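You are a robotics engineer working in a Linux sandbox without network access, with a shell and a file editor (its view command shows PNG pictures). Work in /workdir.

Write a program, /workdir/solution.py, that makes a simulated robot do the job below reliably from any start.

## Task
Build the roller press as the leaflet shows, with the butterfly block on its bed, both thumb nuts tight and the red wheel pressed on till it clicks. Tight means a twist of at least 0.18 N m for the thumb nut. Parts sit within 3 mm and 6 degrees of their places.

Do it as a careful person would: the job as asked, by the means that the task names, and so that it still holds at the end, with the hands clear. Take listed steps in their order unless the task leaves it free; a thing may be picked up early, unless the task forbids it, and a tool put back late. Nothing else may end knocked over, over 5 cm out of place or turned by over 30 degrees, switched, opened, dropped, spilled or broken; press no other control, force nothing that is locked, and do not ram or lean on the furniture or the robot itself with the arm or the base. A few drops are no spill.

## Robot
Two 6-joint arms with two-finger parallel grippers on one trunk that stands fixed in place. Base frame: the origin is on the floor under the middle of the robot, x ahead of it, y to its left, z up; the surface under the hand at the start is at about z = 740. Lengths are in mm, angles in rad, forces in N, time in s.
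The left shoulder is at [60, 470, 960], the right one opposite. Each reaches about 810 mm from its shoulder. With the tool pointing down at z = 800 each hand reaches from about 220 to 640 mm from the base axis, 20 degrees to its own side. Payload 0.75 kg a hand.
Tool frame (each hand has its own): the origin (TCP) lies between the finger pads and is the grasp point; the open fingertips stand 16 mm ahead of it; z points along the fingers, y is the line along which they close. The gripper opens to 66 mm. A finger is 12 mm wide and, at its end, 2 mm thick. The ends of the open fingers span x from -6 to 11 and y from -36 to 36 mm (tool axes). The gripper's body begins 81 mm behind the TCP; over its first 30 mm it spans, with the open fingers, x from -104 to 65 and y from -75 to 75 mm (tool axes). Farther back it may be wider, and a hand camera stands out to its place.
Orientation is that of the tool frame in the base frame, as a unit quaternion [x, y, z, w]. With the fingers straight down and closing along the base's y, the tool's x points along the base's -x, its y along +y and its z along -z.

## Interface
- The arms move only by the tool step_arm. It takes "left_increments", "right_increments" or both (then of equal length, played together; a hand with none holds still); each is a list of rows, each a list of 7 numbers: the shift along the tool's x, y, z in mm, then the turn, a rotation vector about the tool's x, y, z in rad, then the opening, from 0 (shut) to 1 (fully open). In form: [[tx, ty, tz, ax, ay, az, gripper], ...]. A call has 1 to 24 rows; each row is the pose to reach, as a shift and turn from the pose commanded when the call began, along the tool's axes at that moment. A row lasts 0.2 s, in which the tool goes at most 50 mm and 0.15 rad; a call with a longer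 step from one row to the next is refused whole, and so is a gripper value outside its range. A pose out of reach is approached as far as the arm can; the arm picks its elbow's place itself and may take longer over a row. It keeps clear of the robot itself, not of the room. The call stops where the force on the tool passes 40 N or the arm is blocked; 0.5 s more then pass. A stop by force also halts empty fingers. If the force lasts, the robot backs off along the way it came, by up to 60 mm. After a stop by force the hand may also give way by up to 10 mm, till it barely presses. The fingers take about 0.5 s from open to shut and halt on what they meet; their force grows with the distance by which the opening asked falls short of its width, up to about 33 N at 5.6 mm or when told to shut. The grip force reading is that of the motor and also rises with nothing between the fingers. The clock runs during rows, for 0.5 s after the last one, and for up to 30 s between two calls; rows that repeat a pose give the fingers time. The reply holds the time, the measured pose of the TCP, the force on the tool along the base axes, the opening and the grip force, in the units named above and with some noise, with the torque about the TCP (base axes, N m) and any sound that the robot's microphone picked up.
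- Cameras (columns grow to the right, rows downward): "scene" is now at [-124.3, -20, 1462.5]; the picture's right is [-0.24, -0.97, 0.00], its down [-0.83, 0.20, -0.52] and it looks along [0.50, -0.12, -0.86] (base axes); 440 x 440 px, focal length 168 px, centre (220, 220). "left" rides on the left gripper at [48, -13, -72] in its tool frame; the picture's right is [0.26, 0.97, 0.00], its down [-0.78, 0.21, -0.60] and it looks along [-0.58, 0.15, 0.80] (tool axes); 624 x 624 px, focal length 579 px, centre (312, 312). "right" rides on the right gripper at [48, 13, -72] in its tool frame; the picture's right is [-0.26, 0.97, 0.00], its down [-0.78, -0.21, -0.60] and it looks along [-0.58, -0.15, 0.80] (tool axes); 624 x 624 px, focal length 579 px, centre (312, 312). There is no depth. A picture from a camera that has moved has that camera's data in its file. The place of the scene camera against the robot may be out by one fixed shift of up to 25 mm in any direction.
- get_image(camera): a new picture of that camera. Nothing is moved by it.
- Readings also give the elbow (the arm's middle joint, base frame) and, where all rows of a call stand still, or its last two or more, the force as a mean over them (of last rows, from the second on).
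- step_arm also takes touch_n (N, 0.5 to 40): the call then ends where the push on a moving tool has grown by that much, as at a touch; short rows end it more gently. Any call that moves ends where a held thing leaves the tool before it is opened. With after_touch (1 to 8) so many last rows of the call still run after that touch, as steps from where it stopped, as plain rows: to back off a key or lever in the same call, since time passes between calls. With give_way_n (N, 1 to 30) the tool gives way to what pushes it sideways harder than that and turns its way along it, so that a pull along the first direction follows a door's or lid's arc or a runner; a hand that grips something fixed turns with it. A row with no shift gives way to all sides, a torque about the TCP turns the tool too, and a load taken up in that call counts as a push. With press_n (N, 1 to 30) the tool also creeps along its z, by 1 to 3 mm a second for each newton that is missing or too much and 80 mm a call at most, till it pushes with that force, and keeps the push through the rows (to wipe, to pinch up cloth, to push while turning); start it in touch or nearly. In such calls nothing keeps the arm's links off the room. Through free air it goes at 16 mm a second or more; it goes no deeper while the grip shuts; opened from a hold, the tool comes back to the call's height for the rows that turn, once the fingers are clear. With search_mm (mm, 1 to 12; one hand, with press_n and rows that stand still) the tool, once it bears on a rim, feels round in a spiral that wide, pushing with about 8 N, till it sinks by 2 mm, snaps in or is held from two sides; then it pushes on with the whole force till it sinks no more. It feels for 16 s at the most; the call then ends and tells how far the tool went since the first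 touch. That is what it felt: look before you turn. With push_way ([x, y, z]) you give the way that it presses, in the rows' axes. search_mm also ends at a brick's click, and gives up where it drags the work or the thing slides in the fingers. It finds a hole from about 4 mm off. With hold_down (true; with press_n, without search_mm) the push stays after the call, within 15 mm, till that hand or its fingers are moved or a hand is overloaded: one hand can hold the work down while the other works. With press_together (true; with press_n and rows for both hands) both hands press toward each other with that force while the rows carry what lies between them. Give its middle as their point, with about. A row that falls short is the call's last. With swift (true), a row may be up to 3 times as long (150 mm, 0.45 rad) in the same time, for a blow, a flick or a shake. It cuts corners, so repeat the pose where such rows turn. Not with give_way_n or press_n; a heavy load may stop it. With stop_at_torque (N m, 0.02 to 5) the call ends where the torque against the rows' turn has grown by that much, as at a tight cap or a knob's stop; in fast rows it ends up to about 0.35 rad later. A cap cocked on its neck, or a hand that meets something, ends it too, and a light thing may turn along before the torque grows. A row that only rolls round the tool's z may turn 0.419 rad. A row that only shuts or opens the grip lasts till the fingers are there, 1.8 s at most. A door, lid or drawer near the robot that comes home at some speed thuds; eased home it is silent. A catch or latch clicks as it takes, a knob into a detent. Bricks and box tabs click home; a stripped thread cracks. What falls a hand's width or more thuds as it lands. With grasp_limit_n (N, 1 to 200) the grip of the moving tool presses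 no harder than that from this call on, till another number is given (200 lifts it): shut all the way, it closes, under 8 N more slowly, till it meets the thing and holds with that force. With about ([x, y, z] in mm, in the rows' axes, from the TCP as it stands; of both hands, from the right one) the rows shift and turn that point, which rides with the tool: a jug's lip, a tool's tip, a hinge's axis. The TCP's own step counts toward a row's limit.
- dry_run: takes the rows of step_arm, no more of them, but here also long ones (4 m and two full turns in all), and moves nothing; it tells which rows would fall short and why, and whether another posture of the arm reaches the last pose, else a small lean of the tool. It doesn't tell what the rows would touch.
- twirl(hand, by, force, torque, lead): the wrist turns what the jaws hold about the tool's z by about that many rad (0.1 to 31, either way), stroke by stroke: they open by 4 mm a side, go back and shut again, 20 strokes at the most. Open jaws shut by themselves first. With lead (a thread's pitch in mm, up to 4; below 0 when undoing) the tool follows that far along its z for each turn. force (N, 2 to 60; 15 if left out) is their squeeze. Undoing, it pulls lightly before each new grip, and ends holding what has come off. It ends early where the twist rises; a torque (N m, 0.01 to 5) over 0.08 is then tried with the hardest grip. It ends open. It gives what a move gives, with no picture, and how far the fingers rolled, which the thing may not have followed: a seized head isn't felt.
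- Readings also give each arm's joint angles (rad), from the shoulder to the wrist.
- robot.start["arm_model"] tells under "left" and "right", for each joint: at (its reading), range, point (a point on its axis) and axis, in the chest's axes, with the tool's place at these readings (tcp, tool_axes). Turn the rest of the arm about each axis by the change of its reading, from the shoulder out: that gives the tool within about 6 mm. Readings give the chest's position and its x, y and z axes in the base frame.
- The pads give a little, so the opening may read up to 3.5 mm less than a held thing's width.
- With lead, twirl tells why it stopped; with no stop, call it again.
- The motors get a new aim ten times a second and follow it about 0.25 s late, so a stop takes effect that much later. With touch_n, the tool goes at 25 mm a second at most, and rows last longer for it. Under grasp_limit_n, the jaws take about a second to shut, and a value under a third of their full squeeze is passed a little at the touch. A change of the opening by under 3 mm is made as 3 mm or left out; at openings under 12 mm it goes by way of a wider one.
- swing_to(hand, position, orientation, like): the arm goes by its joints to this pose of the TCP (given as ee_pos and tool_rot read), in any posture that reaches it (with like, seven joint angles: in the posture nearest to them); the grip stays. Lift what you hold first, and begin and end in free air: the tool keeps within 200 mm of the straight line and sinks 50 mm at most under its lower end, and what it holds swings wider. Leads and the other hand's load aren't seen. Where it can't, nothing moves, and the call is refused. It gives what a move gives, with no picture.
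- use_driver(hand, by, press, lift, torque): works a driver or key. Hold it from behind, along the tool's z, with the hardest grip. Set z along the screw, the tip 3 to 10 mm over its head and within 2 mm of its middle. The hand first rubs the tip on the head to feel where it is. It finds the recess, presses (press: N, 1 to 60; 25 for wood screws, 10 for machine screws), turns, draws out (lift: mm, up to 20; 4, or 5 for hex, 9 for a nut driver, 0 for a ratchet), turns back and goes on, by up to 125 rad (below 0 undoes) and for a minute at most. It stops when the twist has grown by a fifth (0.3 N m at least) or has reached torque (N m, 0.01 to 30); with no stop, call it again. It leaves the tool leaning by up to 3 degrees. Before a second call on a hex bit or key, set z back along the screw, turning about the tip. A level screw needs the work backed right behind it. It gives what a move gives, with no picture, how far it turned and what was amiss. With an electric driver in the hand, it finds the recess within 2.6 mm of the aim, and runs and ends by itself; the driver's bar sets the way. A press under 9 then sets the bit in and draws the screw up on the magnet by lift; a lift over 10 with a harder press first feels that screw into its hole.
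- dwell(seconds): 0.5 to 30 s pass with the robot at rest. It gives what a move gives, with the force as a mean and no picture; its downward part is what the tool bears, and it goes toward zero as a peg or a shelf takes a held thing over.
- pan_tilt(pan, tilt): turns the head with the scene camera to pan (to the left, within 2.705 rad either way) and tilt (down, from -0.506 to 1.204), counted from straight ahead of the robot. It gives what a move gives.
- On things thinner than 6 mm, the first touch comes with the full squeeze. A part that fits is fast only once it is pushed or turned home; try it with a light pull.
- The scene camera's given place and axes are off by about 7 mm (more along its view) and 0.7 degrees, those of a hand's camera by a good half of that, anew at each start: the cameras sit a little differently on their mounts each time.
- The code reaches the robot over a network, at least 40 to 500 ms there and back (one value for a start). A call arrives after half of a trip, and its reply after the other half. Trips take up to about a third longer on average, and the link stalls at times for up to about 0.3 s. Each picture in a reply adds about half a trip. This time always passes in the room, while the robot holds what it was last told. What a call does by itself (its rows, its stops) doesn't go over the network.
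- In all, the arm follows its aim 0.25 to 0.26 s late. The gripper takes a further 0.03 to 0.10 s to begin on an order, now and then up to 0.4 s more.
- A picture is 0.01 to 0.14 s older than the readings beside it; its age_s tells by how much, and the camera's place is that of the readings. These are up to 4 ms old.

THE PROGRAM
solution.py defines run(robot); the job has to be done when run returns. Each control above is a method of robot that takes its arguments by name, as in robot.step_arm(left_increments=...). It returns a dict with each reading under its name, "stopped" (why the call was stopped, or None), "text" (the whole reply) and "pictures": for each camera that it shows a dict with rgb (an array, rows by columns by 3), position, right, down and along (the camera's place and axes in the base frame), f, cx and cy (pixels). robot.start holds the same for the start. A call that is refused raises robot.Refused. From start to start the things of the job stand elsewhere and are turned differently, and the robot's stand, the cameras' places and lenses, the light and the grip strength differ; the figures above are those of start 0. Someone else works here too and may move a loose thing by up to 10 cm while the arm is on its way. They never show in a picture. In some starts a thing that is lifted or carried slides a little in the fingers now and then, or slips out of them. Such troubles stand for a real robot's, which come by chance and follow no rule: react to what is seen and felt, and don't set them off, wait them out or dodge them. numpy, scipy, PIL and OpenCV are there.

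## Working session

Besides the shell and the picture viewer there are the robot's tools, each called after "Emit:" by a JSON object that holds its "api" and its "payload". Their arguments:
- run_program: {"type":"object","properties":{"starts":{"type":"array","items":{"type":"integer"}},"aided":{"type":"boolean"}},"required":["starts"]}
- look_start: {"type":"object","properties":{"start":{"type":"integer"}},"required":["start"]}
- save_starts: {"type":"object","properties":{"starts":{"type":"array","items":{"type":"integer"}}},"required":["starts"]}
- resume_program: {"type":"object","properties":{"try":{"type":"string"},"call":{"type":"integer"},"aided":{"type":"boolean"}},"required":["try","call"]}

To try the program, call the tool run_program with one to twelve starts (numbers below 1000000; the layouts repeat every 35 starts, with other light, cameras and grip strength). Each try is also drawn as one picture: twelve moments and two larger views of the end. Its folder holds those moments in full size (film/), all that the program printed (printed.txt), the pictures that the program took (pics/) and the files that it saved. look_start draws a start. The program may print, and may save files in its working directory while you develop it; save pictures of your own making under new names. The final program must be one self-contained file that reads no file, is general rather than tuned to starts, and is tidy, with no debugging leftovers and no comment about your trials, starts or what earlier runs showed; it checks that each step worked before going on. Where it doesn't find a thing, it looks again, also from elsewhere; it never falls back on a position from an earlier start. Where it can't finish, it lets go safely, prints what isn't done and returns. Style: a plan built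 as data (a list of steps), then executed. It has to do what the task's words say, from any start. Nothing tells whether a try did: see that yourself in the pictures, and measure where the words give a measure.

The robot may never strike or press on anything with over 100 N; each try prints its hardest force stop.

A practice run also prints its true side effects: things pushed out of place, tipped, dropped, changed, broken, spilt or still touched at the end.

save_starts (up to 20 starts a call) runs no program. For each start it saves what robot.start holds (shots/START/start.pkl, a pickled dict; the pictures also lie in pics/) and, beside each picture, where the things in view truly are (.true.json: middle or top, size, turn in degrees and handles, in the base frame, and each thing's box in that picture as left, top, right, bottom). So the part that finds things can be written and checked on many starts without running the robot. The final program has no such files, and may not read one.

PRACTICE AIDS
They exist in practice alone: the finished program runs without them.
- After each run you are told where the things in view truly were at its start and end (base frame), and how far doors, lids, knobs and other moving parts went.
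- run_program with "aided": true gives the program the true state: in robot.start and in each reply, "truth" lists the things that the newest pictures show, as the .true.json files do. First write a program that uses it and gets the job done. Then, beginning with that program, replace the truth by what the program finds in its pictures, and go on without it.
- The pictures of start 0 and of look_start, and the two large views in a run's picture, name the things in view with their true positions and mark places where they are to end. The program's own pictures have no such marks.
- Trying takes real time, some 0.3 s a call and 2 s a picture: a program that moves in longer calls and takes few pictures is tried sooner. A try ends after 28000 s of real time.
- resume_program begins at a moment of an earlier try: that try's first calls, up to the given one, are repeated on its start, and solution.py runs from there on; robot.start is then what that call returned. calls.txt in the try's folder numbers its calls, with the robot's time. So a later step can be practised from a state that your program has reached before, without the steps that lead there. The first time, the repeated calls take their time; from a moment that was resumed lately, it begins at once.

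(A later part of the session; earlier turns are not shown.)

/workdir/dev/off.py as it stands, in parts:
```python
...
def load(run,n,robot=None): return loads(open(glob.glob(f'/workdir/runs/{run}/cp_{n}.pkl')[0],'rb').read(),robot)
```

```bash
cat > /tmp/chk.py <<'EOF'
import numpy as np
# base x,y,yaw ; parts (name,x,y,z[,yaw])
D={
210:((372,-70,-101),[('ch',381,-24,800),('be',380,-23,786),('pr',363,-117,835),('re',323,-61,781),('ch',363,-116,800),('be',364,-117,786),('pr',381,-24,835),('dr',369,-87,790),('to',372,-71,828),('bd',372,-71,811),('bl',317,-60,820),('br',372,-70,855),('nu',375,-140,867),('nu',369,-1,867),('wh',356,-161,790)]),
211:((306,-49,90),[('ch',306,-2,800),('re',356,-50,781),('ch',305,-96,800),('be',306,-2,786),('re',256,-49,781),('dr',305,-32,790),('to',306,-50,828),('bd',308,-49,811),('bl',364,-49,820),('br',306,-49,855),('nu',290,19,867),('nu',321,-117,867),('wh',306,43,790)]),
212:((326,-19,87),[('ch',324,-66,800),('be',329,28,786),('re',376,-21,781),('ch',328,28,800),('pr',328,29,835),('re',276,-16,781),('dr',327,-2,790),('to',325,-18,828),('bd',326,-18,811),('bl',381,-21,820),('br',326,-18,855),('nu',338,-87,867),('nu',313,50,867),('wh',331,73,790)]),
213:((303,-38,117),[('ch',324,-80,800),('be',283,4,786),('pr',282,4,835),('re',348,-15,781),('ch',282,4,800),('re',259,-60,781),('dr',295,-23,790),('to',304,-39,828),('bd',303,-37,811),('bl',353,-12,820),('br',303,-38,855),('nu',258,16,867),('nu',348,-91,867),('wh',262,44,790)]),
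214:((346,-30,-84),[('ch',351,-77,800),('be',340,17,786),('pr',351,-77,835),('re',296,-36,781),('ch',340,17,800),('be',350,-77,786),('pr',340,17,835),('dr',347,-47,790),('to',345,-32,828),('bd',346,-31,811),('bl',291,-36,820),('br',345,-30,855),('nu',369,-96,867),('nu',322,36,867),('wh',355,-122,790)]),
215:((339,-62,-82),[('ch',332,-15,800),('be',347,-107,786),('pr',333,-15,835),('re',290,-69,781),('ch',346,-108,800),('be',332,-15,786),('pr',346,-108,835),('dr',342,-79,790),('to',340,-62,828),('bd',340,-61,811),('bl',285,-68,820),('br',339,-61,855),('nu',314,3,867),('nu',365,-127,867),('wh',354,-153,790)]),
216:((337,-46,92),[('ch',339,-93,800),('be',336,2,786),('re',387,-44,781),('ch',336,1,800),('pr',335,1,835),('re',287,-47,781),('dr',337,-28,790),('to',337,-44,828),('bd',338,-45,811),('bl',394,-43,820),('br',338,-45,855),('nu',356,-113,867),('nu',318,22,867),('wh',334,47,790)]),
217:((324,-27,-82),[('ch',318,20,800),('be',317,20,786),('re',275,-33,781),('ch',331,-73,800),('pr',318,20,835),('re',373,-19,781),('dr',327,-44,790),('to',325,-29,828),('bd',325,-27,811),('bl',270,-34,820),('br',324,-27,855),('nu',299,38,867),('nu',349,-92,867),('wh',339,-118,790)]),
218:((403,-49,92),[('ch',406,-96,800),('pr',401,-2,835),('re',453,-47,781),('ch',402,-2,800),('be',402,-2,786),('re',354,-51,781),('dr',403,-32,790),('to',404,-49,828),('bd',404,-49,811),('bl',460,-46,820),('br',404,-49,855),('nu',422,-116,867),('nu',385,18,867),('wh',400,42,790)]),
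219:((344,-25,98),[('ch',337,21,800),('pr',337,22,835),('re',394,-18,781),('ch',350,-72,800),('be',337,21,786),('re',294,-32,781),('dr',341,-8,790),('to',343,-26,828),('bd',343,-25,811),('bl',399,-17,820),('br',344,-24,855),('nu',319,40,867),('nu',369,-91,867),('wh',330,66,790)]),
220:((333,-8,101),[('ch',342,-54,800),('be',324,38,786),('re',383,1,781),('ch',325,38,800),('dr',330,9,790),('bd',333,-8,811),('bl',389,3,820),('br',333,-8,855),('nu',362,-72,867),('nu',305,56,867),('wh',316,83,790)]),
221:((325,-25,106),[('ch',338,-71,800),('pr',312,20,835),('re',373,-11,781),('ch',312,20,800),('be',312,20,786),('re',277,-38,781),('dr',321,-8,790),('to',324,-23,828),('bd',326,-24,811),('bl',380,-8,820),('br',325,-25,855),('nu',291,36,867),('nu',359,-86,867),('wh',300,64,790)])}
N=dict(ch=[(47,0,800),(-47,0,800)],be=[(47,0,786),(-47,0,786)],pr=[(47,0,835),(-47,0,835)],re=[(0,50,781),(0,-50,781)],dr=[(18.15,0,790)],to=[(0,0,828)],bd=[(0,0,811)],bl=[(0,-56.4,820)],br=[(0,0,855)],nu=[(68,16,867),(-68,-16,867)],wh=[(93,0,790)])
for s,((x,y,a),P) in D.items():
    c,n=np.cos(np.radians(a)),np.sin(np.radians(a));E=[]
    for k,px,py,pz in P:
        l=np.array([c*(px-x)+n*(py-y),-n*(px-x)+c*(py-y),pz]);E.append((min(np.linalg.norm(l-q) for q in N[k]),k))
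    print(s,[(k,round(float(e),1)) for e,k in sorted(E)[::-1][:3]])
EOF
python3 /tmp/chk.py; cd /workdir/runs/035_start220; head -c 600 calls.txt; echo; tail -n 3 calls.txt | cut -c1-300; ls film | tail -5
```

```text
210 [('wh', 1.8), ('be', 1.3), ('be', 1.3)]
211 [('bd', 2.0), ('bl', 1.6), ('dr', 1.5)]
212 [('bl', 1.6), ('to', 1.4), ('pr', 1.2)]
213 [('wh', 1.5), ('to', 1.4), ('be', 1.3)]
214 [('to', 2.2), ('dr', 1.4), ('pr', 1.1)]
215 [('bl', 2.6), ('wh', 2.3), ('be', 2.1)]
216 [('to', 2.0), ('br', 1.4), ('bd', 1.4)]
217 [('wh', 2.3), ('to', 2.2), ('bl', 2.0)]
218 [('wh', 2.0), ('ch', 1.4), ('dr', 1.3)]
219 [('wh', 1.5), ('to', 1.4), ('dr', 1.1)]
220 [('re', 1.1), ('ch', 1.0), ('dr', 0.9)]
221 [('to', 2.2), ('bl', 1.7), ('bd', 1.4)]
1 0.9 s swing_to
2 5.7 s step_arm
3 6.0 s get_image
4 7.6 s swing_to
5 10.4 s step_arm
6 10.7 s get_image
7 11.7 s get_image
8 18.2 s step_arm
9 19.6 s step_arm
10 19.9 s get_image
11 23.1 s step_arm
12 24.5 s step_arm
13 24.8 s get_image
14 28.9 s step_arm
15 30.4 s step_arm
16 30.6 s get_image
17 35.7 s step_arm
18 40.2 s step_arm
19 41.6 s step_arm
20 41.9 s get_image
21 45.2 s step_arm
22 46.5 s step_arm
23 46.7 s get_image
24 50.6 s step_arm
25 52.0 s step_arm
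26 52.3 s get_image
27 57.5 s step_arm
28 61.1 s step_arm
29 62.3 s step_arm
30 62.6 s get_image
31 73.1 s step_arm
32 74.5 s step
1156 2092.6 s step_arm
1157 2098.3 s step_arm
1158 2099.6 s step_arm
07_937s.png
08_1160s.png
09_1429s.png
10_1759s.png
11_2100s.png
```

View /workdir/runs/035_start220/film.png

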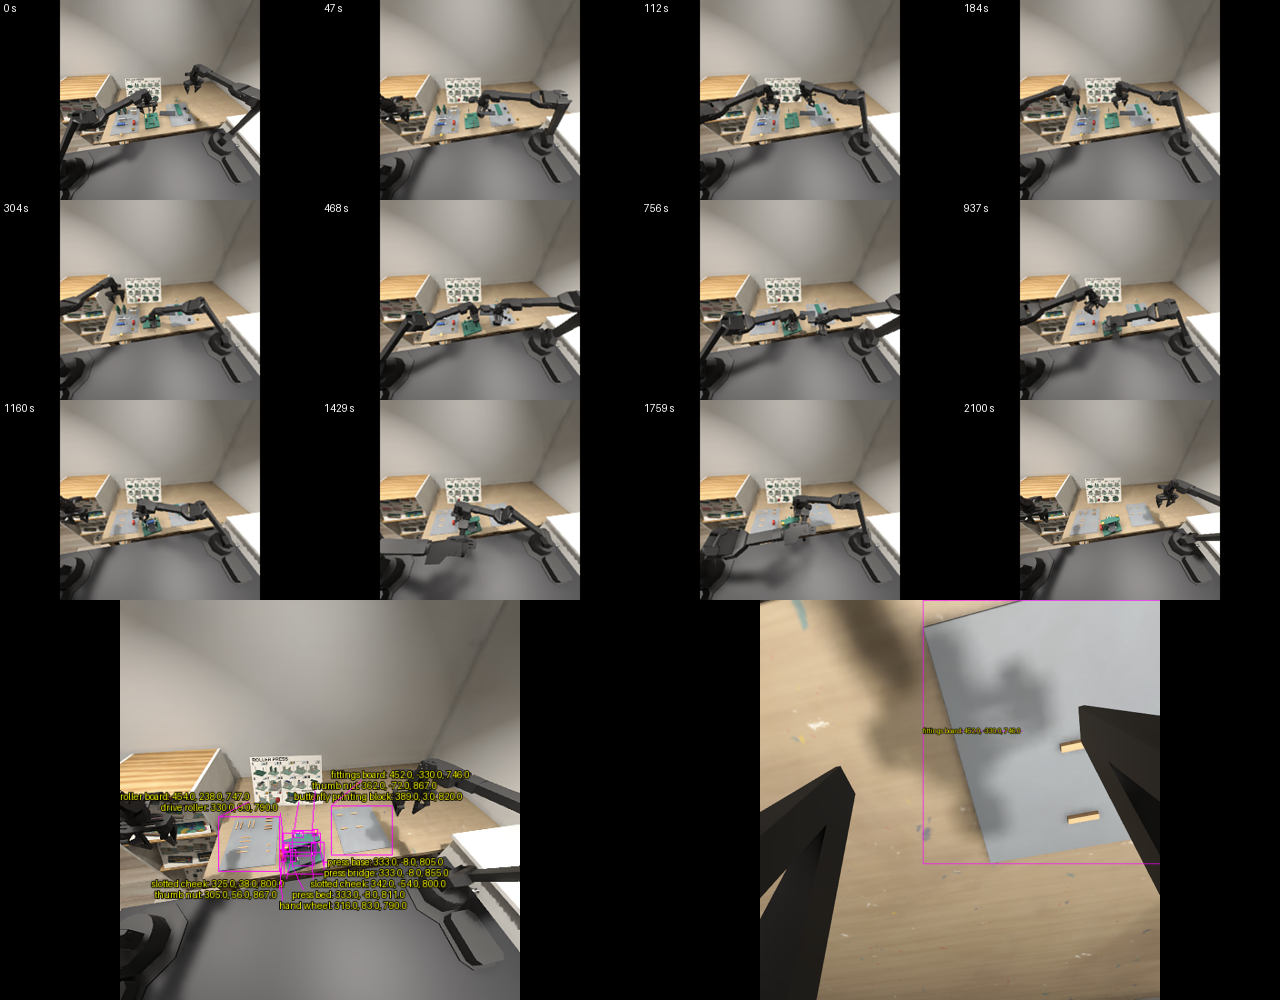

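```bash
cd /workdir/runs && python3 - <<'EOF'
import glob,json,numpy as np
from PIL import Image,ImageDraw
B={210:(372,-70),211:(306,-49),212:(326,-19),213:(303,-38),214:(346,-30),215:(339,-62),216:(337,-46),217:(324,-27),218:(403,-49),219:(344,-25),220:(333,-8),221:(325,-25)}
for half,ss in enumerate((list(B)[:6],list(B)[6:])):
    sheet=Image.new('RGB',(4*380,3*380))
    for n,s in enumerate(ss):
        fs=sorted(glob.glob(f'035_start{s}/pics/*.png'),key=lambda f:int(f.split('/')[-1].split('_')[0]))
        for j,cam in enumerate(('left','right')):
            f=[f for f in fs if f.endswith(cam+'.png')][-1];d=json.load(open(f[:-3]+'json'));im=Image.open(f).convert('RGB')
            if n==0 and j==0 and half==0: print(d)
            g=lambda *k:np.array(next(d[x] for x in k if x in d))
            v=np.array([*B[s],810])-g('position');z=v@g('along');u=312+579*np.array([v@g('right'),v@g('down')])/z;r=min(579*125/z,312)
            u=u.clip(r,624-r)
            im=im.crop((*(u-r).astype(int),*(u+r).astype(int))).resize((380,380),Image.LANCZOS).rotate(180)
            im=im.point(lambda p:255*(p/255)**.75);ImageDraw.Draw(im).text((4,4),f'{s} {cam}',fill='yellow')
            k=2*n+j;sheet.paste(im,(k%4*380,k//4*380))
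    sheet.save(f'/tmp/end{half}.png')
EOF
```

```text
{'position': [190.3, -63.5, 939.8], 'right': [-0.0215, 0.9997, 0.0137], 'down': [0.5759, 0.0012, 0.8175], 'along': [0.8172, 0.0255, -0.5757], 'f': 578.9, 'cx': 312.0, 'cy': 312.0, 'age_s': 0.1}
```

View /tmp/end0.png

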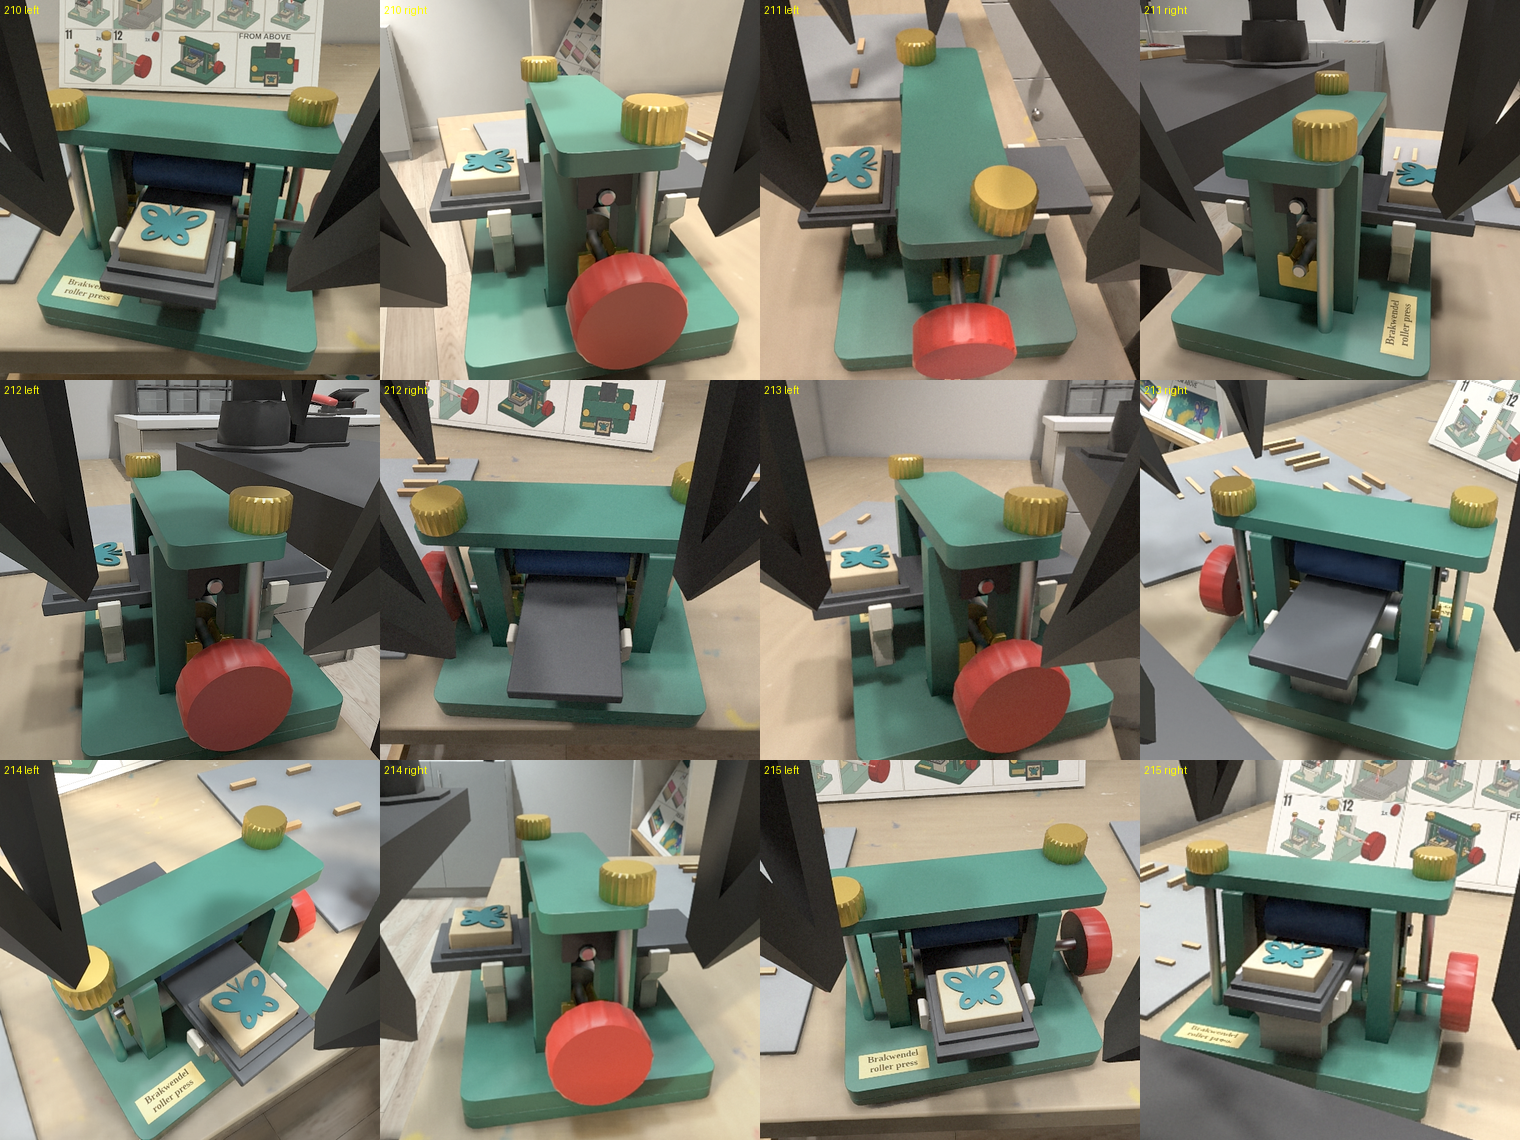

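View /tmp/end1.png

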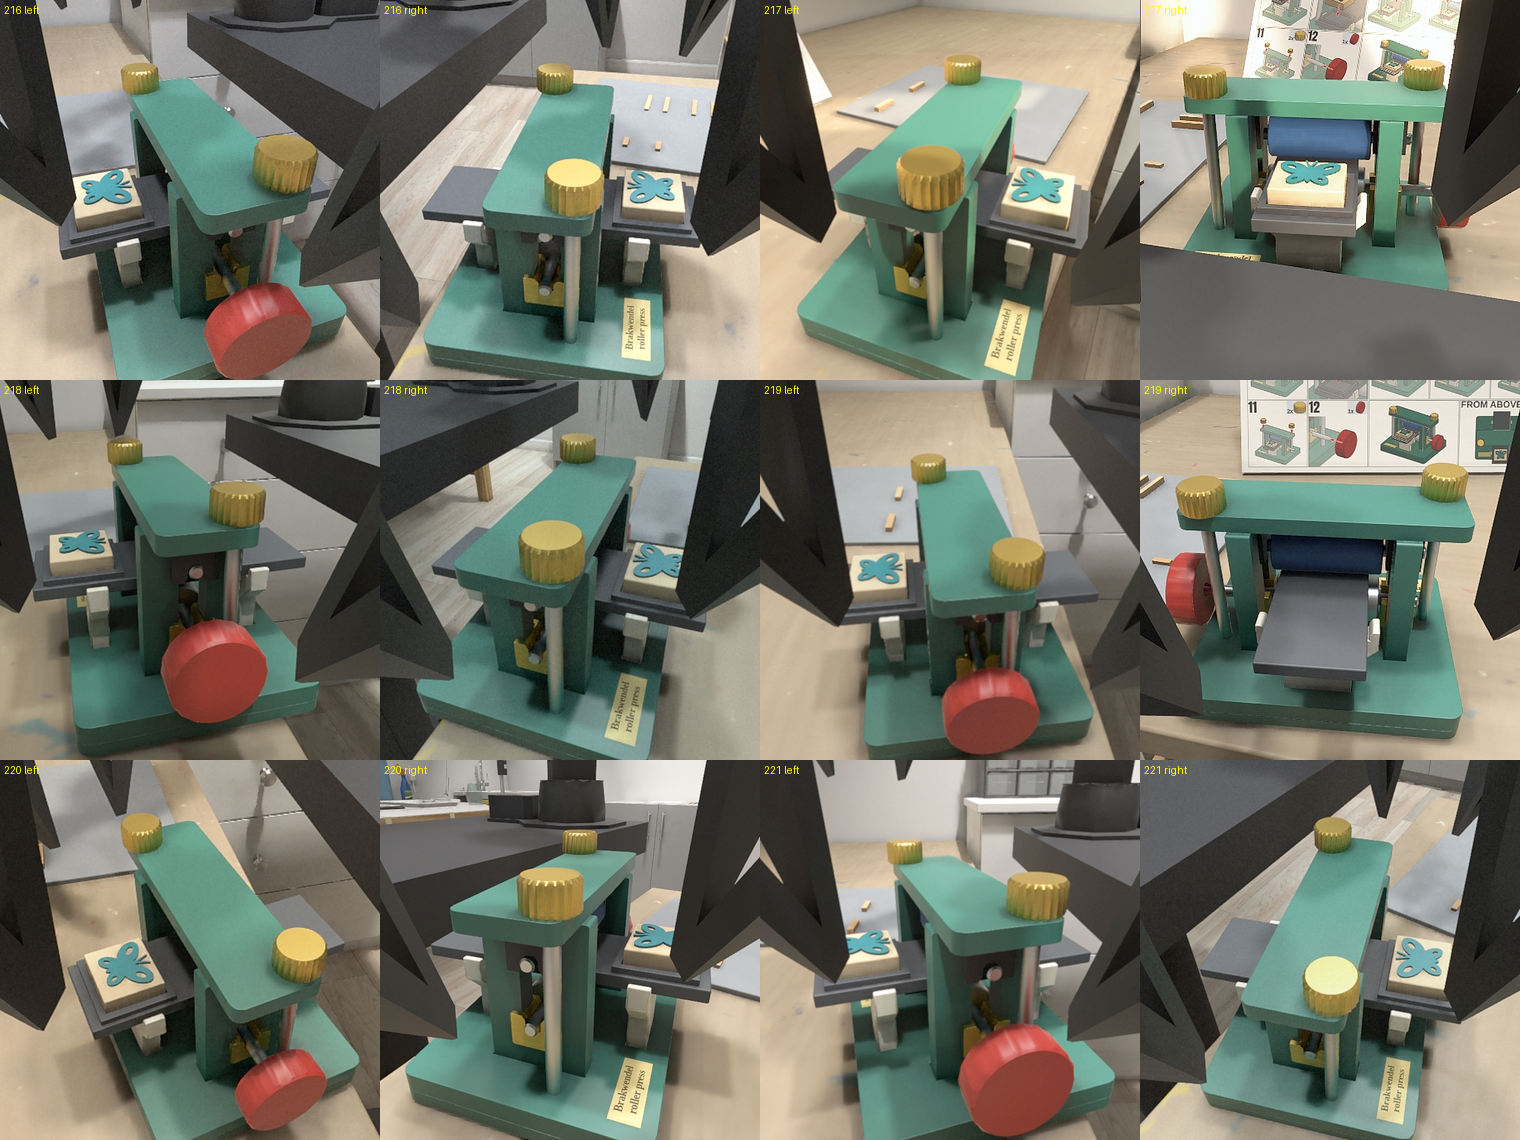

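Emit:
{"api": "run_program", "payload": {"starts": [222,223,224,225,226,227,228,229,230,231,232,233], "aided": false}}

```text
start 222: the program ran to its end; ended at 1952 s after 1164 calls; force stops 0; side effects: none; picture: runs/036_start222/film.png
truly, at the start (base frame, mm): press base middle [458.0, -35.0, 805.0], turned 29.0 degrees; slotted cheek middle [551.0, 326.0, 796.0], turned -90.0 degrees; brass bearing middle [483.0, 144.0, 756.0], turned 76.0 degrees; pressure block middle [488.0, -523.0, 753.0], turned -40.0 degrees; bed rest middle [576.0, 166.0, 777.0], turned -90.0 degrees; slotted cheek middle [551.0, 261.0, 796.0], turned -90.0 degrees; brass bearing middle [302.0, 218.0, 756.0], turned -55.0 degrees; pressure block middle [352.0, -321.0, 759.0], turned -47.0 degrees; bed rest middle [521.0, 166.0, 777.0], turned -90.0 degrees; drive roller middle [456.0, 258.0, 761.0], turned 179.0 degrees; top roller middle [396.0, 276.0, 761.0], turned -180.0 degrees; press bed middle [497.0, -245.0, 759.0], turned -90.0 degrees; butterfly printing block middle [668.0, -372.0, 747.0], turned 117.0 degrees; press bridge middle [497.0, -332.0, 758.0], turned 0.0 degrees; thumb nut middle [395.0, -386.0, 753.0], turned -92.0 degrees; thumb nut middle [341.0, -189.0, 747.0], turned 67.0 degrees
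truly, at the end (base frame, mm): press base middle [327.0, -41.0, 805.0], turned 103.0 degrees; slotted cheek middle [338.0, -87.0, 800.0], turned 103.0 degrees; brass bearing middle [317.0, 5.0, 786.0], turned -78.0 degrees; bed rest middle [376.0, -29.0, 781.0], turned -77.0 degrees; slotted cheek middle [317.0, 5.0, 800.0], turned 103.0 degrees; pressure block middle [317.0, 5.0, 835.0], turned -77.0 degrees; bed rest middle [279.0, -51.0, 781.0], turned 103.0 degrees; drive roller middle [324.0, -24.0, 790.0], turned -167.0 degrees; top roller middle [328.0, -41.0, 828.0], turned -170.0 degrees; press bed middle [327.0, -40.0, 811.0], turned 103.0 degrees; butterfly printing block middle [381.0, -28.0, 820.0], turned 103.0 degrees; press bridge middle [327.0, -41.0, 855.0], turned 102.0 degrees; thumb nut middle [297.0, 22.0, 867.0], turned 107.0 degrees; thumb nut middle [358.0, -104.0, 867.0], turned 139.0 degrees; hand wheel middle [307.0, 49.0, 790.0], turned -168.0 degrees; fittings board middle [452.0, -330.0, 746.0], turned -90.0 degrees
The press is built.

start 223: the program ran to its end; ended at 2309 s after 1211 calls; force stops 0; side effects: none; picture: runs/036_start223/film.png
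truly, at the start (base frame, mm): press base middle [534.0, -32.0, 805.0], turned 67.0 degrees; slotted cheek middle [552.0, 320.0, 796.0], turned -90.0 degrees; brass bearing middle [333.0, 325.0, 756.0], turned 95.0 degrees; pressure block middle [503.0, -505.0, 753.0], turned 69.0 degrees; bed rest middle [577.0, 160.0, 777.0], turned -90.0 degrees; slotted cheek middle [552.0, 255.0, 796.0], turned -90.0 degrees; brass bearing middle [291.0, 359.0, 753.0], turned -172.0 degrees; pressure block middle [372.0, -387.0, 759.0], turned -166.0 degrees; bed rest middle [522.0, 160.0, 777.0], turned -90.0 degrees; drive roller middle [457.0, 252.0, 761.0], turned 179.0 degrees; top roller middle [397.0, 270.0, 761.0], turned -179.0 degrees; press bed middle [464.0, -216.0, 759.0], turned -101.0 degrees; butterfly printing block middle [606.0, -410.0, 751.0], turned 28.0 degrees; press bridge middle [493.0, -311.0, 758.0], turned -2.0 degrees; thumb nut middle [341.0, -232.0, 753.0], turned 88.0 degrees; thumb nut middle [378.0, -331.0, 753.0], turned 138.0 degrees
truly, at the end (base frame, mm): press base middle [348.0, -27.0, 805.0], turned 89.0 degrees; slotted cheek middle [349.0, 20.0, 800.0], turned -91.0 degrees; brass bearing middle [349.0, 20.0, 786.0], turned 89.0 degrees; pressure block middle [349.0, 20.0, 835.0], turned 89.0 degrees; bed rest middle [398.0, -27.0, 781.0], turned -91.0 degrees; slotted cheek middle [347.0, -74.0, 800.0], turned -91.0 degrees; bed rest middle [298.0, -26.0, 781.0], turned -91.0 degrees; drive roller middle [348.0, -10.0, 790.0], turned -1.0 degrees; top roller middle [348.0, -27.0, 828.0], turned 178.0 degrees; press bed middle [348.0, -26.0, 811.0], turned 89.0 degrees; butterfly printing block middle [404.0, -26.0, 820.0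], turned 89.0 degrees; press bridge middle [348.0, -27.0, 855.0], turned 89.0 degrees; thumb nut middle [363.0, -95.0, 867.0], turned -115.0 degrees; thumb nut middle [333.0, 41.0, 867.0], turned -28.0 degrees; hand wheel middle [350.0, 65.0, 790.0], turned 179.0 degrees; fittings board middle [448.0, -307.0, 746.0], turned -92.0 degrees
Trying again: stopped in row 2 (left hand): the held thing left the tool; the commanded pose is now the measured one
Trying again: the pressure block does not sit right
Trying again: the thumb nut is not between the fingers
Trying again: the thumb nut is not where it was
The press is built.

start 224: the program ran to its end; ended at 2125 s after 1214 calls; force stops 0; side effects: none; picture: runs/036_start224/film.png
truly, at the start (base frame, mm): press base middle [425.0, -81.0, 805.0], turned 83.0 degrees; slotted cheek middle [560.0, 268.0, 796.0], turned -94.0 degrees; brass bearing middle [332.0, 82.0, 756.0], turned 27.0 degrees; pressure block middle [341.0, -444.0, 759.0], turned -125.0 degrees; bed rest middle [574.0, 106.0, 777.0], turned -94.0 degrees; slotted cheek middle [555.0, 203.0, 796.0], turned -94.0 degrees; brass bearing middle [406.0, 67.0, 756.0], turned 110.0 degrees; pressure block middle [459.0, -572.0, 753.0], turned -92.0 degrees; bed rest middle [519.0, 110.0, 777.0], turned -94.0 degrees; drive roller middle [460.0, 207.0, 761.0], turned 175.0 degrees; top roller middle [402.0, 229.0, 761.0], turned 176.0 degrees; press bed middle [497.0, -295.0, 759.0], turned -90.0 degrees; butterfly printing block middle [612.0, -493.0, 751.0], turned -168.0 degrees; press bridge middle [497.0, -382.0, 758.0], turned 0.0 degrees; thumb nut middle [345.0, -393.0, 753.0], turned 92.0 degrees; thumb nut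 middle [433.0, -221.0, 747.0], turned -94.0 degrees
truly, at the end (base frame, mm): press base middle [317.0, -69.0, 805.0], turned 88.0 degrees; slotted cheek middle [319.0, -22.0, 800.0], turned 87.0 degrees; brass bearing middle [319.0, -22.0, 786.0], turned 88.0 degrees; bed rest middle [367.0, -71.0, 781.0], turned -92.0 degrees; slotted cheek middle [316.0, -116.0, 800.0], turned -92.0 degrees; pressure block middle [319.0, -22.0, 835.0], turned -93.0 degrees; bed rest middle [267.0, -67.0, 781.0], turned -92.0 degrees; drive roller middle [318.0, -52.0, 790.0], turned -2.0 degrees; top roller middle [317.0, -70.0, 828.0], turned 177.0 degrees; press bed middle [318.0, -68.0, 811.0], turned 88.0 degrees; butterfly printing block middle [375.0, -70.0, 820.0], turned 88.0 degrees; press bridge middle [318.0, -68.0, 855.0], turned 88.0 degrees; thumb nut middle [330.0, -137.0, 867.0], turned -119.0 degrees; thumb nut middle [304.0, 0.0, 867.0], turned -68.0 degrees; hand wheel middle [321.0, 23.0, 790.0], turned 178.0 degrees; fittings board middle [452.0, -380.0, 746.0], turned -90.0 degrees
Trying again: the arm fell short of its pose
The press is built.

start 225: the program ran to its end; ended at 2176 s after 1169 calls; force stops 0; side effects: none; picture: runs/036_start225/film.png
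truly, at the start (base frame, mm): press base middle [424.0, -86.0, 805.0], turned -130.0 degrees; slotted cheek middle [552.0, 270.0, 796.0], turned -90.0 degrees; brass bearing middle [350.0, 135.0, 756.0], turned 131.0 degrees; pressure block middle [511.0, -228.0, 753.0], turned 159.0 degrees; bed rest middle [577.0, 110.0, 777.0], turned -90.0 degrees; slotted cheek middle [552.0, 205.0, 796.0], turned -90.0 degrees; brass bearing middle [488.0, 314.0, 754.0], turned 33.0 degrees; pressure block middle [340.0, -390.0, 759.0], turned -27.0 degrees; bed rest middle [522.0, 110.0, 777.0], turned -90.0 degrees; drive roller middle [457.0, 202.0, 761.0], turned 179.0 degrees; top roller middle [397.0, 220.0, 761.0], turned -179.0 degrees; press bed middle [497.0, -295.0, 759.0], turned -90.0 degrees; butterfly printing block middle [726.0, -472.0, 747.0], turned 100.0 degrees; press bridge middle [497.0, -382.0, 758.0], turned 0.0 degrees; thumb nut middle [494.0, -454.0, 753.0], turned 163.0 degrees; hand wheel middle [392.0, 96.0, 771.0], turned 167.0 degrees
truly, at the end (base frame, mm): press base middle [322.0, -45.0, 805.0], turned -89.0 degrees; slotted cheek middle [321.0, 2.0, 800.0], turned -89.0 degrees; bed rest middle [272.0, -46.0, 781.0], turned -89.0 degrees; slotted cheek middle [322.0, -92.0, 800.0], turned -89.0 degrees; brass bearing middle [321.0, 2.0, 786.0], turned 91.0 degrees; drive roller middle [321.0, -63.0, 790.0], turned 1.0 degrees; top roller middle [322.0, -46.0, 828.0], turned 175.0 degrees; press bed middle [323.0, -46.0, 811.0], turned -89.0 degrees; butterfly printing block middle [268.0, -47.0, 820.0], turned -90.0 degrees; press bridge middle [321.0, -45.0, 855.0], turned -90.0 degrees; thumb nut middle [338.0, -113.0, 867.0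], turned -117.0 degrees; thumb nut middle [305.0, 23.0, 867.0], turned -58.0 degrees; hand wheel middle [323.0, -137.0, 790.0], turned -179.0 degrees; fittings board middle [452.0, -380.0, 746.0], turned -90.0 degrees; roller board middle [454.0, 180.0, 747.0], turned -90.0 degrees
Trying again: the bearing is not where it was
The press is built.

start 226: the program ran to its end; ended at 1957 s after 1243 calls; force stops 0; side effects: none; picture: runs/036_start226/film.png
truly, at the start (base frame, mm): press base middle [452.0, -99.0, 805.0], turned 126.0 degrees; slotted cheek middle [562.0, 279.0, 796.0], turned -96.0 degrees; brass bearing middle [345.0, 297.0, 756.0], turned -34.0 degrees; pressure block middle [472.0, -487.0, 759.0], turned 27.0 degrees; bed rest middle [569.0, 118.0, 777.0], turned -96.0 degrees; slotted cheek middle [555.0, 215.0, 796.0], turned -96.0 degrees; brass bearing middle [300.0, 84.0, 754.0], turned 98.0 degrees; pressure block middle [347.0, -556.0, 753.0], turned -108.0 degrees; bed rest middle [515.0, 123.0, 777.0], turned -96.0 degrees; drive roller middle [460.0, 222.0, 761.0], turned 173.0 degrees; top roller middle [402.0, 246.0, 761.0], turned 174.0 degrees; press bed middle [497.0, -295.0, 759.0], turned -90.0 degrees; butterfly printing block middle [561.0, -482.0, 753.0], turned 23.0 degrees; press bridge middle [497.0, -382.0, 758.0], turned 0.0 degrees; thumb nut middle [377.0, -241.0, 747.0], turned 166.0 degrees; thumb nut middle [366.0, -439.0, 753.0], turned -129.0 degrees
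truly, at the end (base frame, mm): press base middle [337.0, -65.0, 805.0], turned 88.0 degrees; slotted cheek middle [338.0, -18.0, 800.0], turned 88.0 degrees; brass bearing middle [338.0, -19.0, 786.0], turned 88.0 degrees; pressure block middle [338.0, -18.0, 835.0], turned 88.0 degrees; bed rest middle [387.0, -66.0, 781.0], turned -92.0 degrees; slotted cheek middle [336.0, -112.0, 800.0], turned -92.0 degrees; bed rest middle [287.0, -63.0, 781.0], turned -92.0 degrees; drive roller middle [337.0, -48.0, 790.0], turned -2.0 degrees; top roller middle [336.0, -65.0, 828.0], turned 177.0 degrees; press bed middle [337.0, -64.0, 811.0], turned 88.0 degrees; butterfly printing block middle [393.0, -65.0, 820.0], turned 88.0 degrees; press bridge middle [337.0, -65.0, 855.0], turned 88.0 degrees; thumb nut middle [323.0, 4.0, 867.0], turned 91.0 degrees; thumb nut middle [351.0, -133.0, 867.0], turned -9.0 degrees; hand wheel middle [340.0, 27.0, 790.0], turned -4.0 degrees; fittings board middle [452.0, -380.0, 746.0], turned -90.0 degrees
Trying again: the arm fell short of its pose
Trying again: stopped in row 5 (right hand): the held thing left the tool; the commanded pose is now the measured one
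The press is built.

start 227: the program ran to its end; ended at 1999 s after 1180 calls; force stops 0; side effects: none; picture: runs/036_start227/film.png
truly, at the start (base frame, mm): press base middle [514.0, -39.0, 805.0], turned 66.0 degrees; slotted cheek middle [552.0, 320.0, 796.0], turned -90.0 degrees; brass bearing middle [326.0, 351.0, 756.0], turned -60.0 degrees; pressure block middle [376.0, -491.0, 753.0], turned -3.0 degrees; bed rest middle [577.0, 160.0, 777.0], turned -90.0 degrees; slotted cheek middle [552.0, 255.0, 796.0], turned -90.0 degrees; brass bearing middle [298.0, 246.0, 755.0], turned 144.0 degrees; pressure block middle [512.0, -503.0, 753.0], turned -159.0 degrees; bed rest middle [522.0, 160.0, 777.0], turned -90.0 degrees; drive roller middle [457.0, 252.0, 761.0], turned 179.0 degrees; top roller middle [397.0, 270.0, 761.0], turned -179.0 degrees; press bed middle [497.0, -245.0, 759.0], turned -90.0 degrees; butterfly printing block middle [701.0, -366.0, 747.0], turned 30.0 degrees; press bridge middle [497.0, -332.0, 758.0], turned 0.0 degrees; thumb nut middle [345.0, -243.0, 753.0], turned 57.0 degrees; hand wheel middle [392.0, 146.0, 771.0], turned 167.0 degrees
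truly, at the end (base frame, mm): press base middle [334.0, -18.0, 805.0], turned 98.0 degrees; slotted cheek middle [341.0, -64.0, 800.0], turned 98.0 degrees; brass bearing middle [328.0, 29.0, 786.0], turned 97.0 degrees; bed rest middle [384.0, -10.0, 781.0], turned -82.0 degrees; slotted cheek middle [328.0, 29.0, 800.0], turned 98.0 degrees; pressure block middle [328.0, 29.0, 835.0], turned 98.0 degrees; bed rest middle [285.0, -24.0, 781.0], turned 98.0 degrees; drive roller middle [333.0, 0.0, 790.0], turned 3.0 degrees; top roller middle [335.0, -18.0, 828.0], turned 9.0 degrees; press bed middle [334.0, -17.0, 811.0], turned 98.0 degrees; butterfly printing block middle [389.0, -9.0, 820.0], turned 97.0 degrees; press bridge middle [335.0, -17.0, 855.0], turned 98.0 degrees; thumb nut middle [309.0, 48.0, 867.0], turned -77.0 degrees; thumb nut middle [359.0, -83.0, 867.0], turned 139.0 degrees; hand wheel middle [323.0, 74.0, 790.0], turned 5.0 degrees; fittings board middle [452.0, -330.0, 746.0], turned -90.0 degrees
Trying again: the arm fell short of its pose
The press is built.

start 228: the program ran to its end; ended at 2007 s after 1170 calls; force stops 0; side effects: none; picture: runs/036_start228/film.png
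truly, at the start (base frame, mm): press base middle [435.0, -43.0, 805.0], turned -139.0 degrees; slotted cheek middle [552.0, 320.0, 796.0], turned -90.0 degrees; brass bearing middle [317.0, 363.0, 754.0], turned 93.0 degrees; pressure block middle [482.0, -415.0, 759.0], turned -90.0 degrees; bed rest middle [577.0, 160.0, 777.0], turned -90.0 degrees; slotted cheek middle [552.0, 255.0, 796.0], turned -90.0 degrees; brass bearing middle [446.0, 364.0, 754.0], turned 2.0 degrees; pressure block middle [517.0, -502.0, 753.0], turned -23.0 degrees; bed rest middle [522.0, 160.0, 777.0], turned -90.0 degrees; drive roller middle [457.0, 252.0, 761.0], turned 179.0 degrees; top roller middle [397.0, 270.0, 761.0], turned -179.0 degrees; press bed middle [520.0, -258.0, 759.0], turned -87.0 degrees; butterfly printing block middle [673.0, -384.0, 747.0], turned -137.0 degrees; press bridge middle [497.0, -332.0, 758.0], turned 0.0 degrees; thumb nut middle [423.0, -482.0, 747.0], turned -8.0 degrees; thumb nut middle [362.0, -526.0, 747.0], turned -122.0 degrees
truly, at the end (base frame, mm): press base middle [330.0, -38.0, 805.0], turned -72.0 degrees; slotted cheek middle [316.0, 7.0, 800.0], turned -73.0 degrees; brass bearing middle [316.0, 6.0, 786.0], turned 108.0 degrees; bed rest middle [283.0, -53.0, 781.0], turned -73.0 degrees; slotted cheek middle [344.0, -83.0, 800.0], turned -72.0 degrees; drive roller middle [335.0, -55.0, 790.0], turned 17.0 degrees; press bed middle [330.0, -39.0, 811.0], turned -73.0 degrees; butterfly printing block middle [276.0, -56.0, 820.0], turned -73.0 degrees; press bridge middle [330.0, -39.0, 855.0], turned -73.0 degrees; thumb nut middle [366.0, -98.0, 867.0], turned -128.0 degrees; thumb nut middle [295.0, 22.0, 867.0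], turned -179.0 degrees; hand wheel middle [357.0, -126.0, 790.0], turned -163.0 degrees; fittings board middle [452.0, -330.0, 746.0], turned -90.0 degrees; roller board middle [452.0, 230.0, 747.0], turned -90.0 degrees
Trying again: stopped in row 7 (right hand): the held thing left the tool; the commanded pose is now the measured one
The press is built.

start 229: the program ran to its end; ended at 2069 s after 1296 calls; force stops 0; side effects: none; picture: runs/036_start229/film.png
truly, at the start (base frame, mm): press base middle [516.0, -42.0, 805.0], turned 48.0 degrees; slotted cheek middle [566.0, 327.0, 796.0], turned -98.0 degrees; brass bearing middle [317.0, 249.0, 756.0], turned -150.0 degrees; pressure block middle [356.0, -308.0, 759.0], turned -100.0 degrees; bed rest middle [568.0, 165.0, 777.0], turned -98.0 degrees; slotted cheek middle [557.0, 263.0, 796.0], turned -98.0 degrees; brass bearing middle [304.0, 194.0, 756.0], turned 172.0 degrees; pressure block middle [367.0, -393.0, 759.0], turned 115.0 degrees; bed rest middle [513.0, 173.0, 777.0], turned -98.0 degrees; drive roller middle [462.0, 274.0, 761.0], turned 171.0 degrees; top roller middle [406.0, 300.0, 761.0], turned 172.0 degrees; press bed middle [497.0, -245.0, 759.0], turned -90.0 degrees; butterfly printing block middle [729.0, -388.0, 747.0], turned -86.0 degrees; press bridge middle [497.0, -332.0, 758.0], turned 0.0 degrees; thumb nut middle [352.0, -180.0, 747.0], turned 87.0 degrees; thumb nut middle [391.0, -458.0, 753.0], turned 79.0 degrees
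truly, at the end (base frame, mm): press base middle [307.0, -26.0, 805.0], turned -96.0 degrees; slotted cheek middle [312.0, 21.0, 800.0], turned -96.0 degrees; brass bearing middle [302.0, -73.0, 786.0], turned 84.0 degrees; pressure block middle [302.0, -73.0, 835.0], turned 84.0 degrees; bed rest middle [257.0, -21.0, 781.0], turned 84.0 degrees; slotted cheek middle [303.0, -73.0, 800.0], turned -96.0 degrees; brass bearing middle [312.0, 21.0, 786.0], turned 84.0 degrees; pressure block middle [313.0, 21.0, 835.0], turned 84.0 degrees; drive roller middle [305.0, -43.0, 790.0], turned -6.0 degrees; top roller middle [308.0, -27.0, 828.0], turned 4.0 degrees; press bed middle [309.0, -27.0, 811.0], turned -96.0 degrees; butterfly printing block middle [254.0, -21.0, 820.0], turned -96.0 degrees; press bridge middle [307.0, -26.0, 855.0], turned 84.0 degrees; thumb nut middle [299.0, 43.0, 867.0], turned 0.0 degrees; thumb nut middle [316.0, -95.0, 867.0], turned -3.0 degrees; hand wheel middle [297.0, -117.0, 790.0], turned 174.0 degrees
Trying again: stopped in row 9 (right hand): the arm was blocked; the commanded pose is now the measured one
Trying again: the thumb nut lies otherwise than it seemed
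The press is built.

start 230: the program ran to its end; ended at 2089 s after 1225 calls; force stops 0; side effects: none; picture: runs/036_start230/film.png
truly, at the start (base frame, mm): press base middle [393.0, -159.0, 805.0], turned -158.0 degrees; slotted cheek middle [502.0, 220.0, 796.0], turned -90.0 degrees; brass bearing middle [420.0, 266.0, 753.0], turned 102.0 degrees; pressure block middle [381.0, -513.0, 759.0], turned 72.0 degrees; bed rest middle [527.0, 60.0, 777.0], turned -90.0 degrees; slotted cheek middle [502.0, 155.0, 796.0], turned -90.0 degrees; brass bearing middle [290.0, 146.0, 756.0], turned -93.0 degrees; pressure block middle [292.0, -603.0, 753.0], turned -2.0 degrees; bed rest middle [472.0, 60.0, 777.0], turned -90.0 degrees; drive roller middle [407.0, 152.0, 761.0], turned 179.0 degrees; top roller middle [347.0, 170.0, 761.0], turned -179.0 degrees; press bed middle [466.0, -321.0, 759.0], turned -90.0 degrees; butterfly printing block middle [599.0, -486.0, 747.0], turned -57.0 degrees; press bridge middle [428.0, -425.0, 758.0], turned 0.0 degrees; thumb nut middle [298.0, -424.0, 753.0], turned 25.0 degrees; thumb nut middle [287.0, -499.0, 753.0], turned -154.0 degrees
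truly, at the end (base frame, mm): press base middle [299.0, -110.0, 805.0], turned -71.0 degrees; slotted cheek middle [284.0, -65.0, 800.0], turned -71.0 degrees; brass bearing middle [283.0, -65.0, 786.0], turned 109.0 degrees; pressure block middle [284.0, -66.0, 835.0], turned 109.0 degrees; bed rest middle [252.0, -127.0, 781.0], turned -71.0 degrees; slotted cheek middle [315.0, -154.0, 800.0], turned -71.0 degrees; bed rest middle [347.0, -94.0, 781.0], turned -71.0 degrees; drive roller middle [304.0, -126.0, 790.0], turned -161.0 degrees; top roller middle [300.0, -112.0, 828.0], turned -167.0 degrees; press bed middle [300.0, -111.0, 811.0], turned -71.0 degrees; butterfly printing block middle [247.0, -129.0, 820.0], turned -71.0 degrees; press bridge middle [299.0, -111.0, 855.0], turned -71.0 degrees; thumb nut middle [262.0, -51.0, 867.0], turned -127.0 degrees; thumb nut middle [337.0, -169.0, 867.0], turned 22.0 degrees; hand wheel middle [328.0, -197.0, 790.0], turned 19.0 degrees; fittings board middle [383.0, -423.0, 746.0], turned -90.0 degrees
The press is built.

start 231: the program ran to its end; ended at 2084 s after 1264 calls; force stops 0; side effects: none; picture: runs/036_start231/film.png
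truly, at the start (base frame, mm): press base middle [499.0, -59.0, 805.0], turned -34.0 degrees; slotted cheek middle [568.0, 317.0, 796.0], turned -102.0 degrees; brass bearing middle [309.0, 340.0, 754.0], turned -42.0 degrees; pressure block middle [424.0, -494.0, 753.0], turned -115.0 degrees; bed rest middle [561.0, 155.0, 777.0], turned -102.0 degrees; slotted cheek middle [555.0, 253.0, 796.0], turned -102.0 degrees; brass bearing middle [305.0, 190.0, 756.0], turned -126.0 degrees; pressure block middle [520.0, -513.0, 753.0], turned -42.0 degrees; bed rest middle [507.0, 166.0, 777.0], turned -102.0 degrees; drive roller middle [462.0, 269.0, 761.0], turned 168.0 degrees; top roller middle [406.0, 299.0, 761.0], turned 169.0 degrees; press bed middle [475.0, -223.0, 758.0], turned -95.0 degrees; butterfly printing block middle [547.0, -443.0, 753.0], turned 163.0 degrees; press bridge middle [497.0, -332.0, 758.0], turned 0.0 degrees; thumb nut middle [352.0, -409.0, 753.0], turned -169.0 degrees; thumb nut middle [359.0, -302.0, 753.0], turned -126.0 degrees
truly, at the end (base frame, mm): press base middle [323.0, -30.0, 805.0], turned 92.0 degrees; slotted cheek middle [325.0, -77.0, 800.0], turned 92.0 degrees; brass bearing middle [322.0, 17.0, 786.0], turned -89.0 degrees; pressure block middle [322.0, 18.0, 835.0], turned -88.0 degrees; bed rest middle [374.0, -28.0, 781.0], turned -88.0 degrees; slotted cheek middle [322.0, 17.0, 800.0], turned -88.0 degrees; bed rest middle [274.0, -31.0, 781.0], turned 92.0 degrees; drive roller middle [323.0, -12.0, 790.0], turned -1.0 degrees; top roller middle [324.0, -30.0, 828.0], turned -175.0 degrees; press bed middle [324.0, -30.0, 811.0], turned 92.0 degrees; butterfly printing block middle [380.0, -28.0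, 820.0], turned 92.0 degrees; press bridge middle [324.0, -30.0, 855.0], turned 92.0 degrees; thumb nut middle [305.0, 38.0, 867.0], turned 49.0 degrees; thumb nut middle [342.0, -97.0, 867.0], turned -150.0 degrees; hand wheel middle [322.0, 63.0, 790.0], turned -179.0 degrees; fittings board middle [452.0, -330.0, 746.0], turned -90.0 degrees
Trying again: stopped in row 7 (left hand): the held thing left the tool; the commanded pose is now the measured one
The press is built.

start 232: the program ran to its end; ended at 1714 s after 1122 calls; force stops 0; side effects: none; picture: runs/036_start232/film.png
truly, at the start (base frame, mm): press base middle [507.0, -49.0, 805.0], turned -135.0 degrees; slotted cheek middle [552.0, 320.0, 796.0], turned -90.0 degrees; brass bearing middle [461.0, 142.0, 756.0], turned 178.0 degrees; pressure block middle [402.0, -477.0, 753.0], turned 12.0 degrees; bed rest middle [577.0, 160.0, 777.0], turned -90.0 degrees; slotted cheek middle [552.0, 255.0, 796.0], turned -90.0 degrees; brass bearing middle [292.0, 335.0, 753.0], turned 178.0 degrees; pressure block middle [470.0, -462.0, 756.0], turned 25.0 degrees; bed rest middle [522.0, 160.0, 777.0], turned -90.0 degrees; drive roller middle [457.0, 252.0, 761.0], turned 179.0 degrees; top roller middle [397.0, 270.0, 761.0], turned -180.0 degrees; press bed middle [497.0, -245.0, 759.0], turned -90.0 degrees; butterfly printing block middle [523.0, -462.0, 752.0], turned -100.0 degrees; press bridge middle [497.0, -332.0, 758.0], turned 0.0 degrees; thumb nut middle [365.0, -279.0, 753.0], turned -64.0 degrees; thumb nut middle [346.0, -177.0, 747.0], turned 46.0 degrees
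truly, at the end (base frame, mm): press base middle [329.0, -40.0, 805.0], turned -77.0 degrees; slotted cheek middle [319.0, 6.0, 800.0], turned -77.0 degrees; pressure block middle [319.0, 5.0, 835.0], turned 103.0 degrees; bed rest middle [281.0, -51.0, 781.0], turned -77.0 degrees; slotted cheek middle [340.0, -86.0, 800.0], turned -77.0 degrees; brass bearing middle [319.0, 6.0, 786.0], turned 103.0 degrees; bed rest middle [378.0, -30.0, 781.0], turned -78.0 degrees; drive roller middle [333.0, -57.0, 790.0], turned 13.0 degrees; top roller middle [330.0, -42.0, 828.0], turned -173.0 degrees; press bed middle [330.0, -41.0, 811.0], turned -78.0 degrees; butterfly printing block middle [275.0, -53.0, 820.0], turned -78.0 degrees; press bridge middle [329.0, -41.0, 855.0], turned -78.0 degrees; thumb nut middle [299.0, 22.0, 867.0], turned 34.0 degrees; thumb nut middle [360.0, -103.0, 867.0], turned 106.0 degrees; hand wheel middle [350.0, -130.0, 790.0], turned 13.0 degrees; fittings board middle [452.0, -330.0, 746.0], turned -90.0 degrees
The press is built.

start 233: the program ran to its end; ended at 1788 s after 1153 calls; force stops 0; side effects: none; picture: runs/036_start233/film.png
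truly, at the start (base frame, mm): press base middle [425.0, -31.0, 805.0], turned -25.0 degrees; slotted cheek middle [552.0, 320.0, 796.0], turned -90.0 degrees; brass bearing middle [338.0, 341.0, 756.0], turned -126.0 degrees; pressure block middle [373.0, -505.0, 753.0], turned 133.0 degrees; bed rest middle [577.0, 160.0, 777.0], turned -90.0 degrees; slotted cheek middle [552.0, 255.0, 796.0], turned -90.0 degrees; brass bearing middle [355.0, 236.0, 756.0], turned -17.0 degrees; pressure block middle [376.0, -333.0, 759.0], turned -149.0 degrees; bed rest middle [522.0, 160.0, 777.0], turned -90.0 degrees; drive roller middle [457.0, 252.0, 761.0], turned 180.0 degrees; top roller middle [397.0, 270.0, 761.0], turned -179.0 degrees; press bed middle [510.0, -224.0, 758.0], turned 92.0 degrees; butterfly printing block middle [571.0, -473.0, 751.0], turned 132.0 degrees; press bridge middle [497.0, -332.0, 758.0], turned 0.0 degrees; thumb nut middle [383.0, -181.0, 747.0], turned -64.0 degrees; thumb nut middle [458.0, -501.0, 747.0], turned 15.0 degrees
truly, at the end (base frame, mm): press base middle [351.0, -33.0, 805.0], turned -73.0 degrees; slotted cheek middle [336.0, 12.0, 800.0], turned -73.0 degrees; pressure block middle [336.0, 11.0, 835.0], turned -73.0 degrees; bed rest middle [304.0, -48.0, 781.0], turned -73.0 degrees; slotted cheek middle [365.0, -78.0, 800.0], turned -73.0 degrees; brass bearing middle [336.0, 11.0, 786.0], turned 108.0 degrees; bed rest middle [399.0, -19.0, 781.0], turned -73.0 degrees; drive roller middle [355.0, -50.0, 790.0], turned 18.0 degrees; top roller middle [351.0, -34.0, 828.0], turned -162.0 degrees; press bed middle [352.0, -34.0, 811.0], turned -73.0 degrees; butterfly printing block middle [299.0, -50.0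, 820.0], turned -73.0 degrees; press bridge middle [350.0, -33.0, 855.0], turned -73.0 degrees; thumb nut middle [315.0, 27.0, 867.0], turned 166.0 degrees; thumb nut middle [386.0, -93.0, 867.0], turned 101.0 degrees; hand wheel middle [378.0, -122.0, 790.0], turned 18.0 degrees; fittings board middle [452.0, -330.0, 746.0], turned -90.0 degrees
Trying again: the bed is not where it was
The press is built.
```

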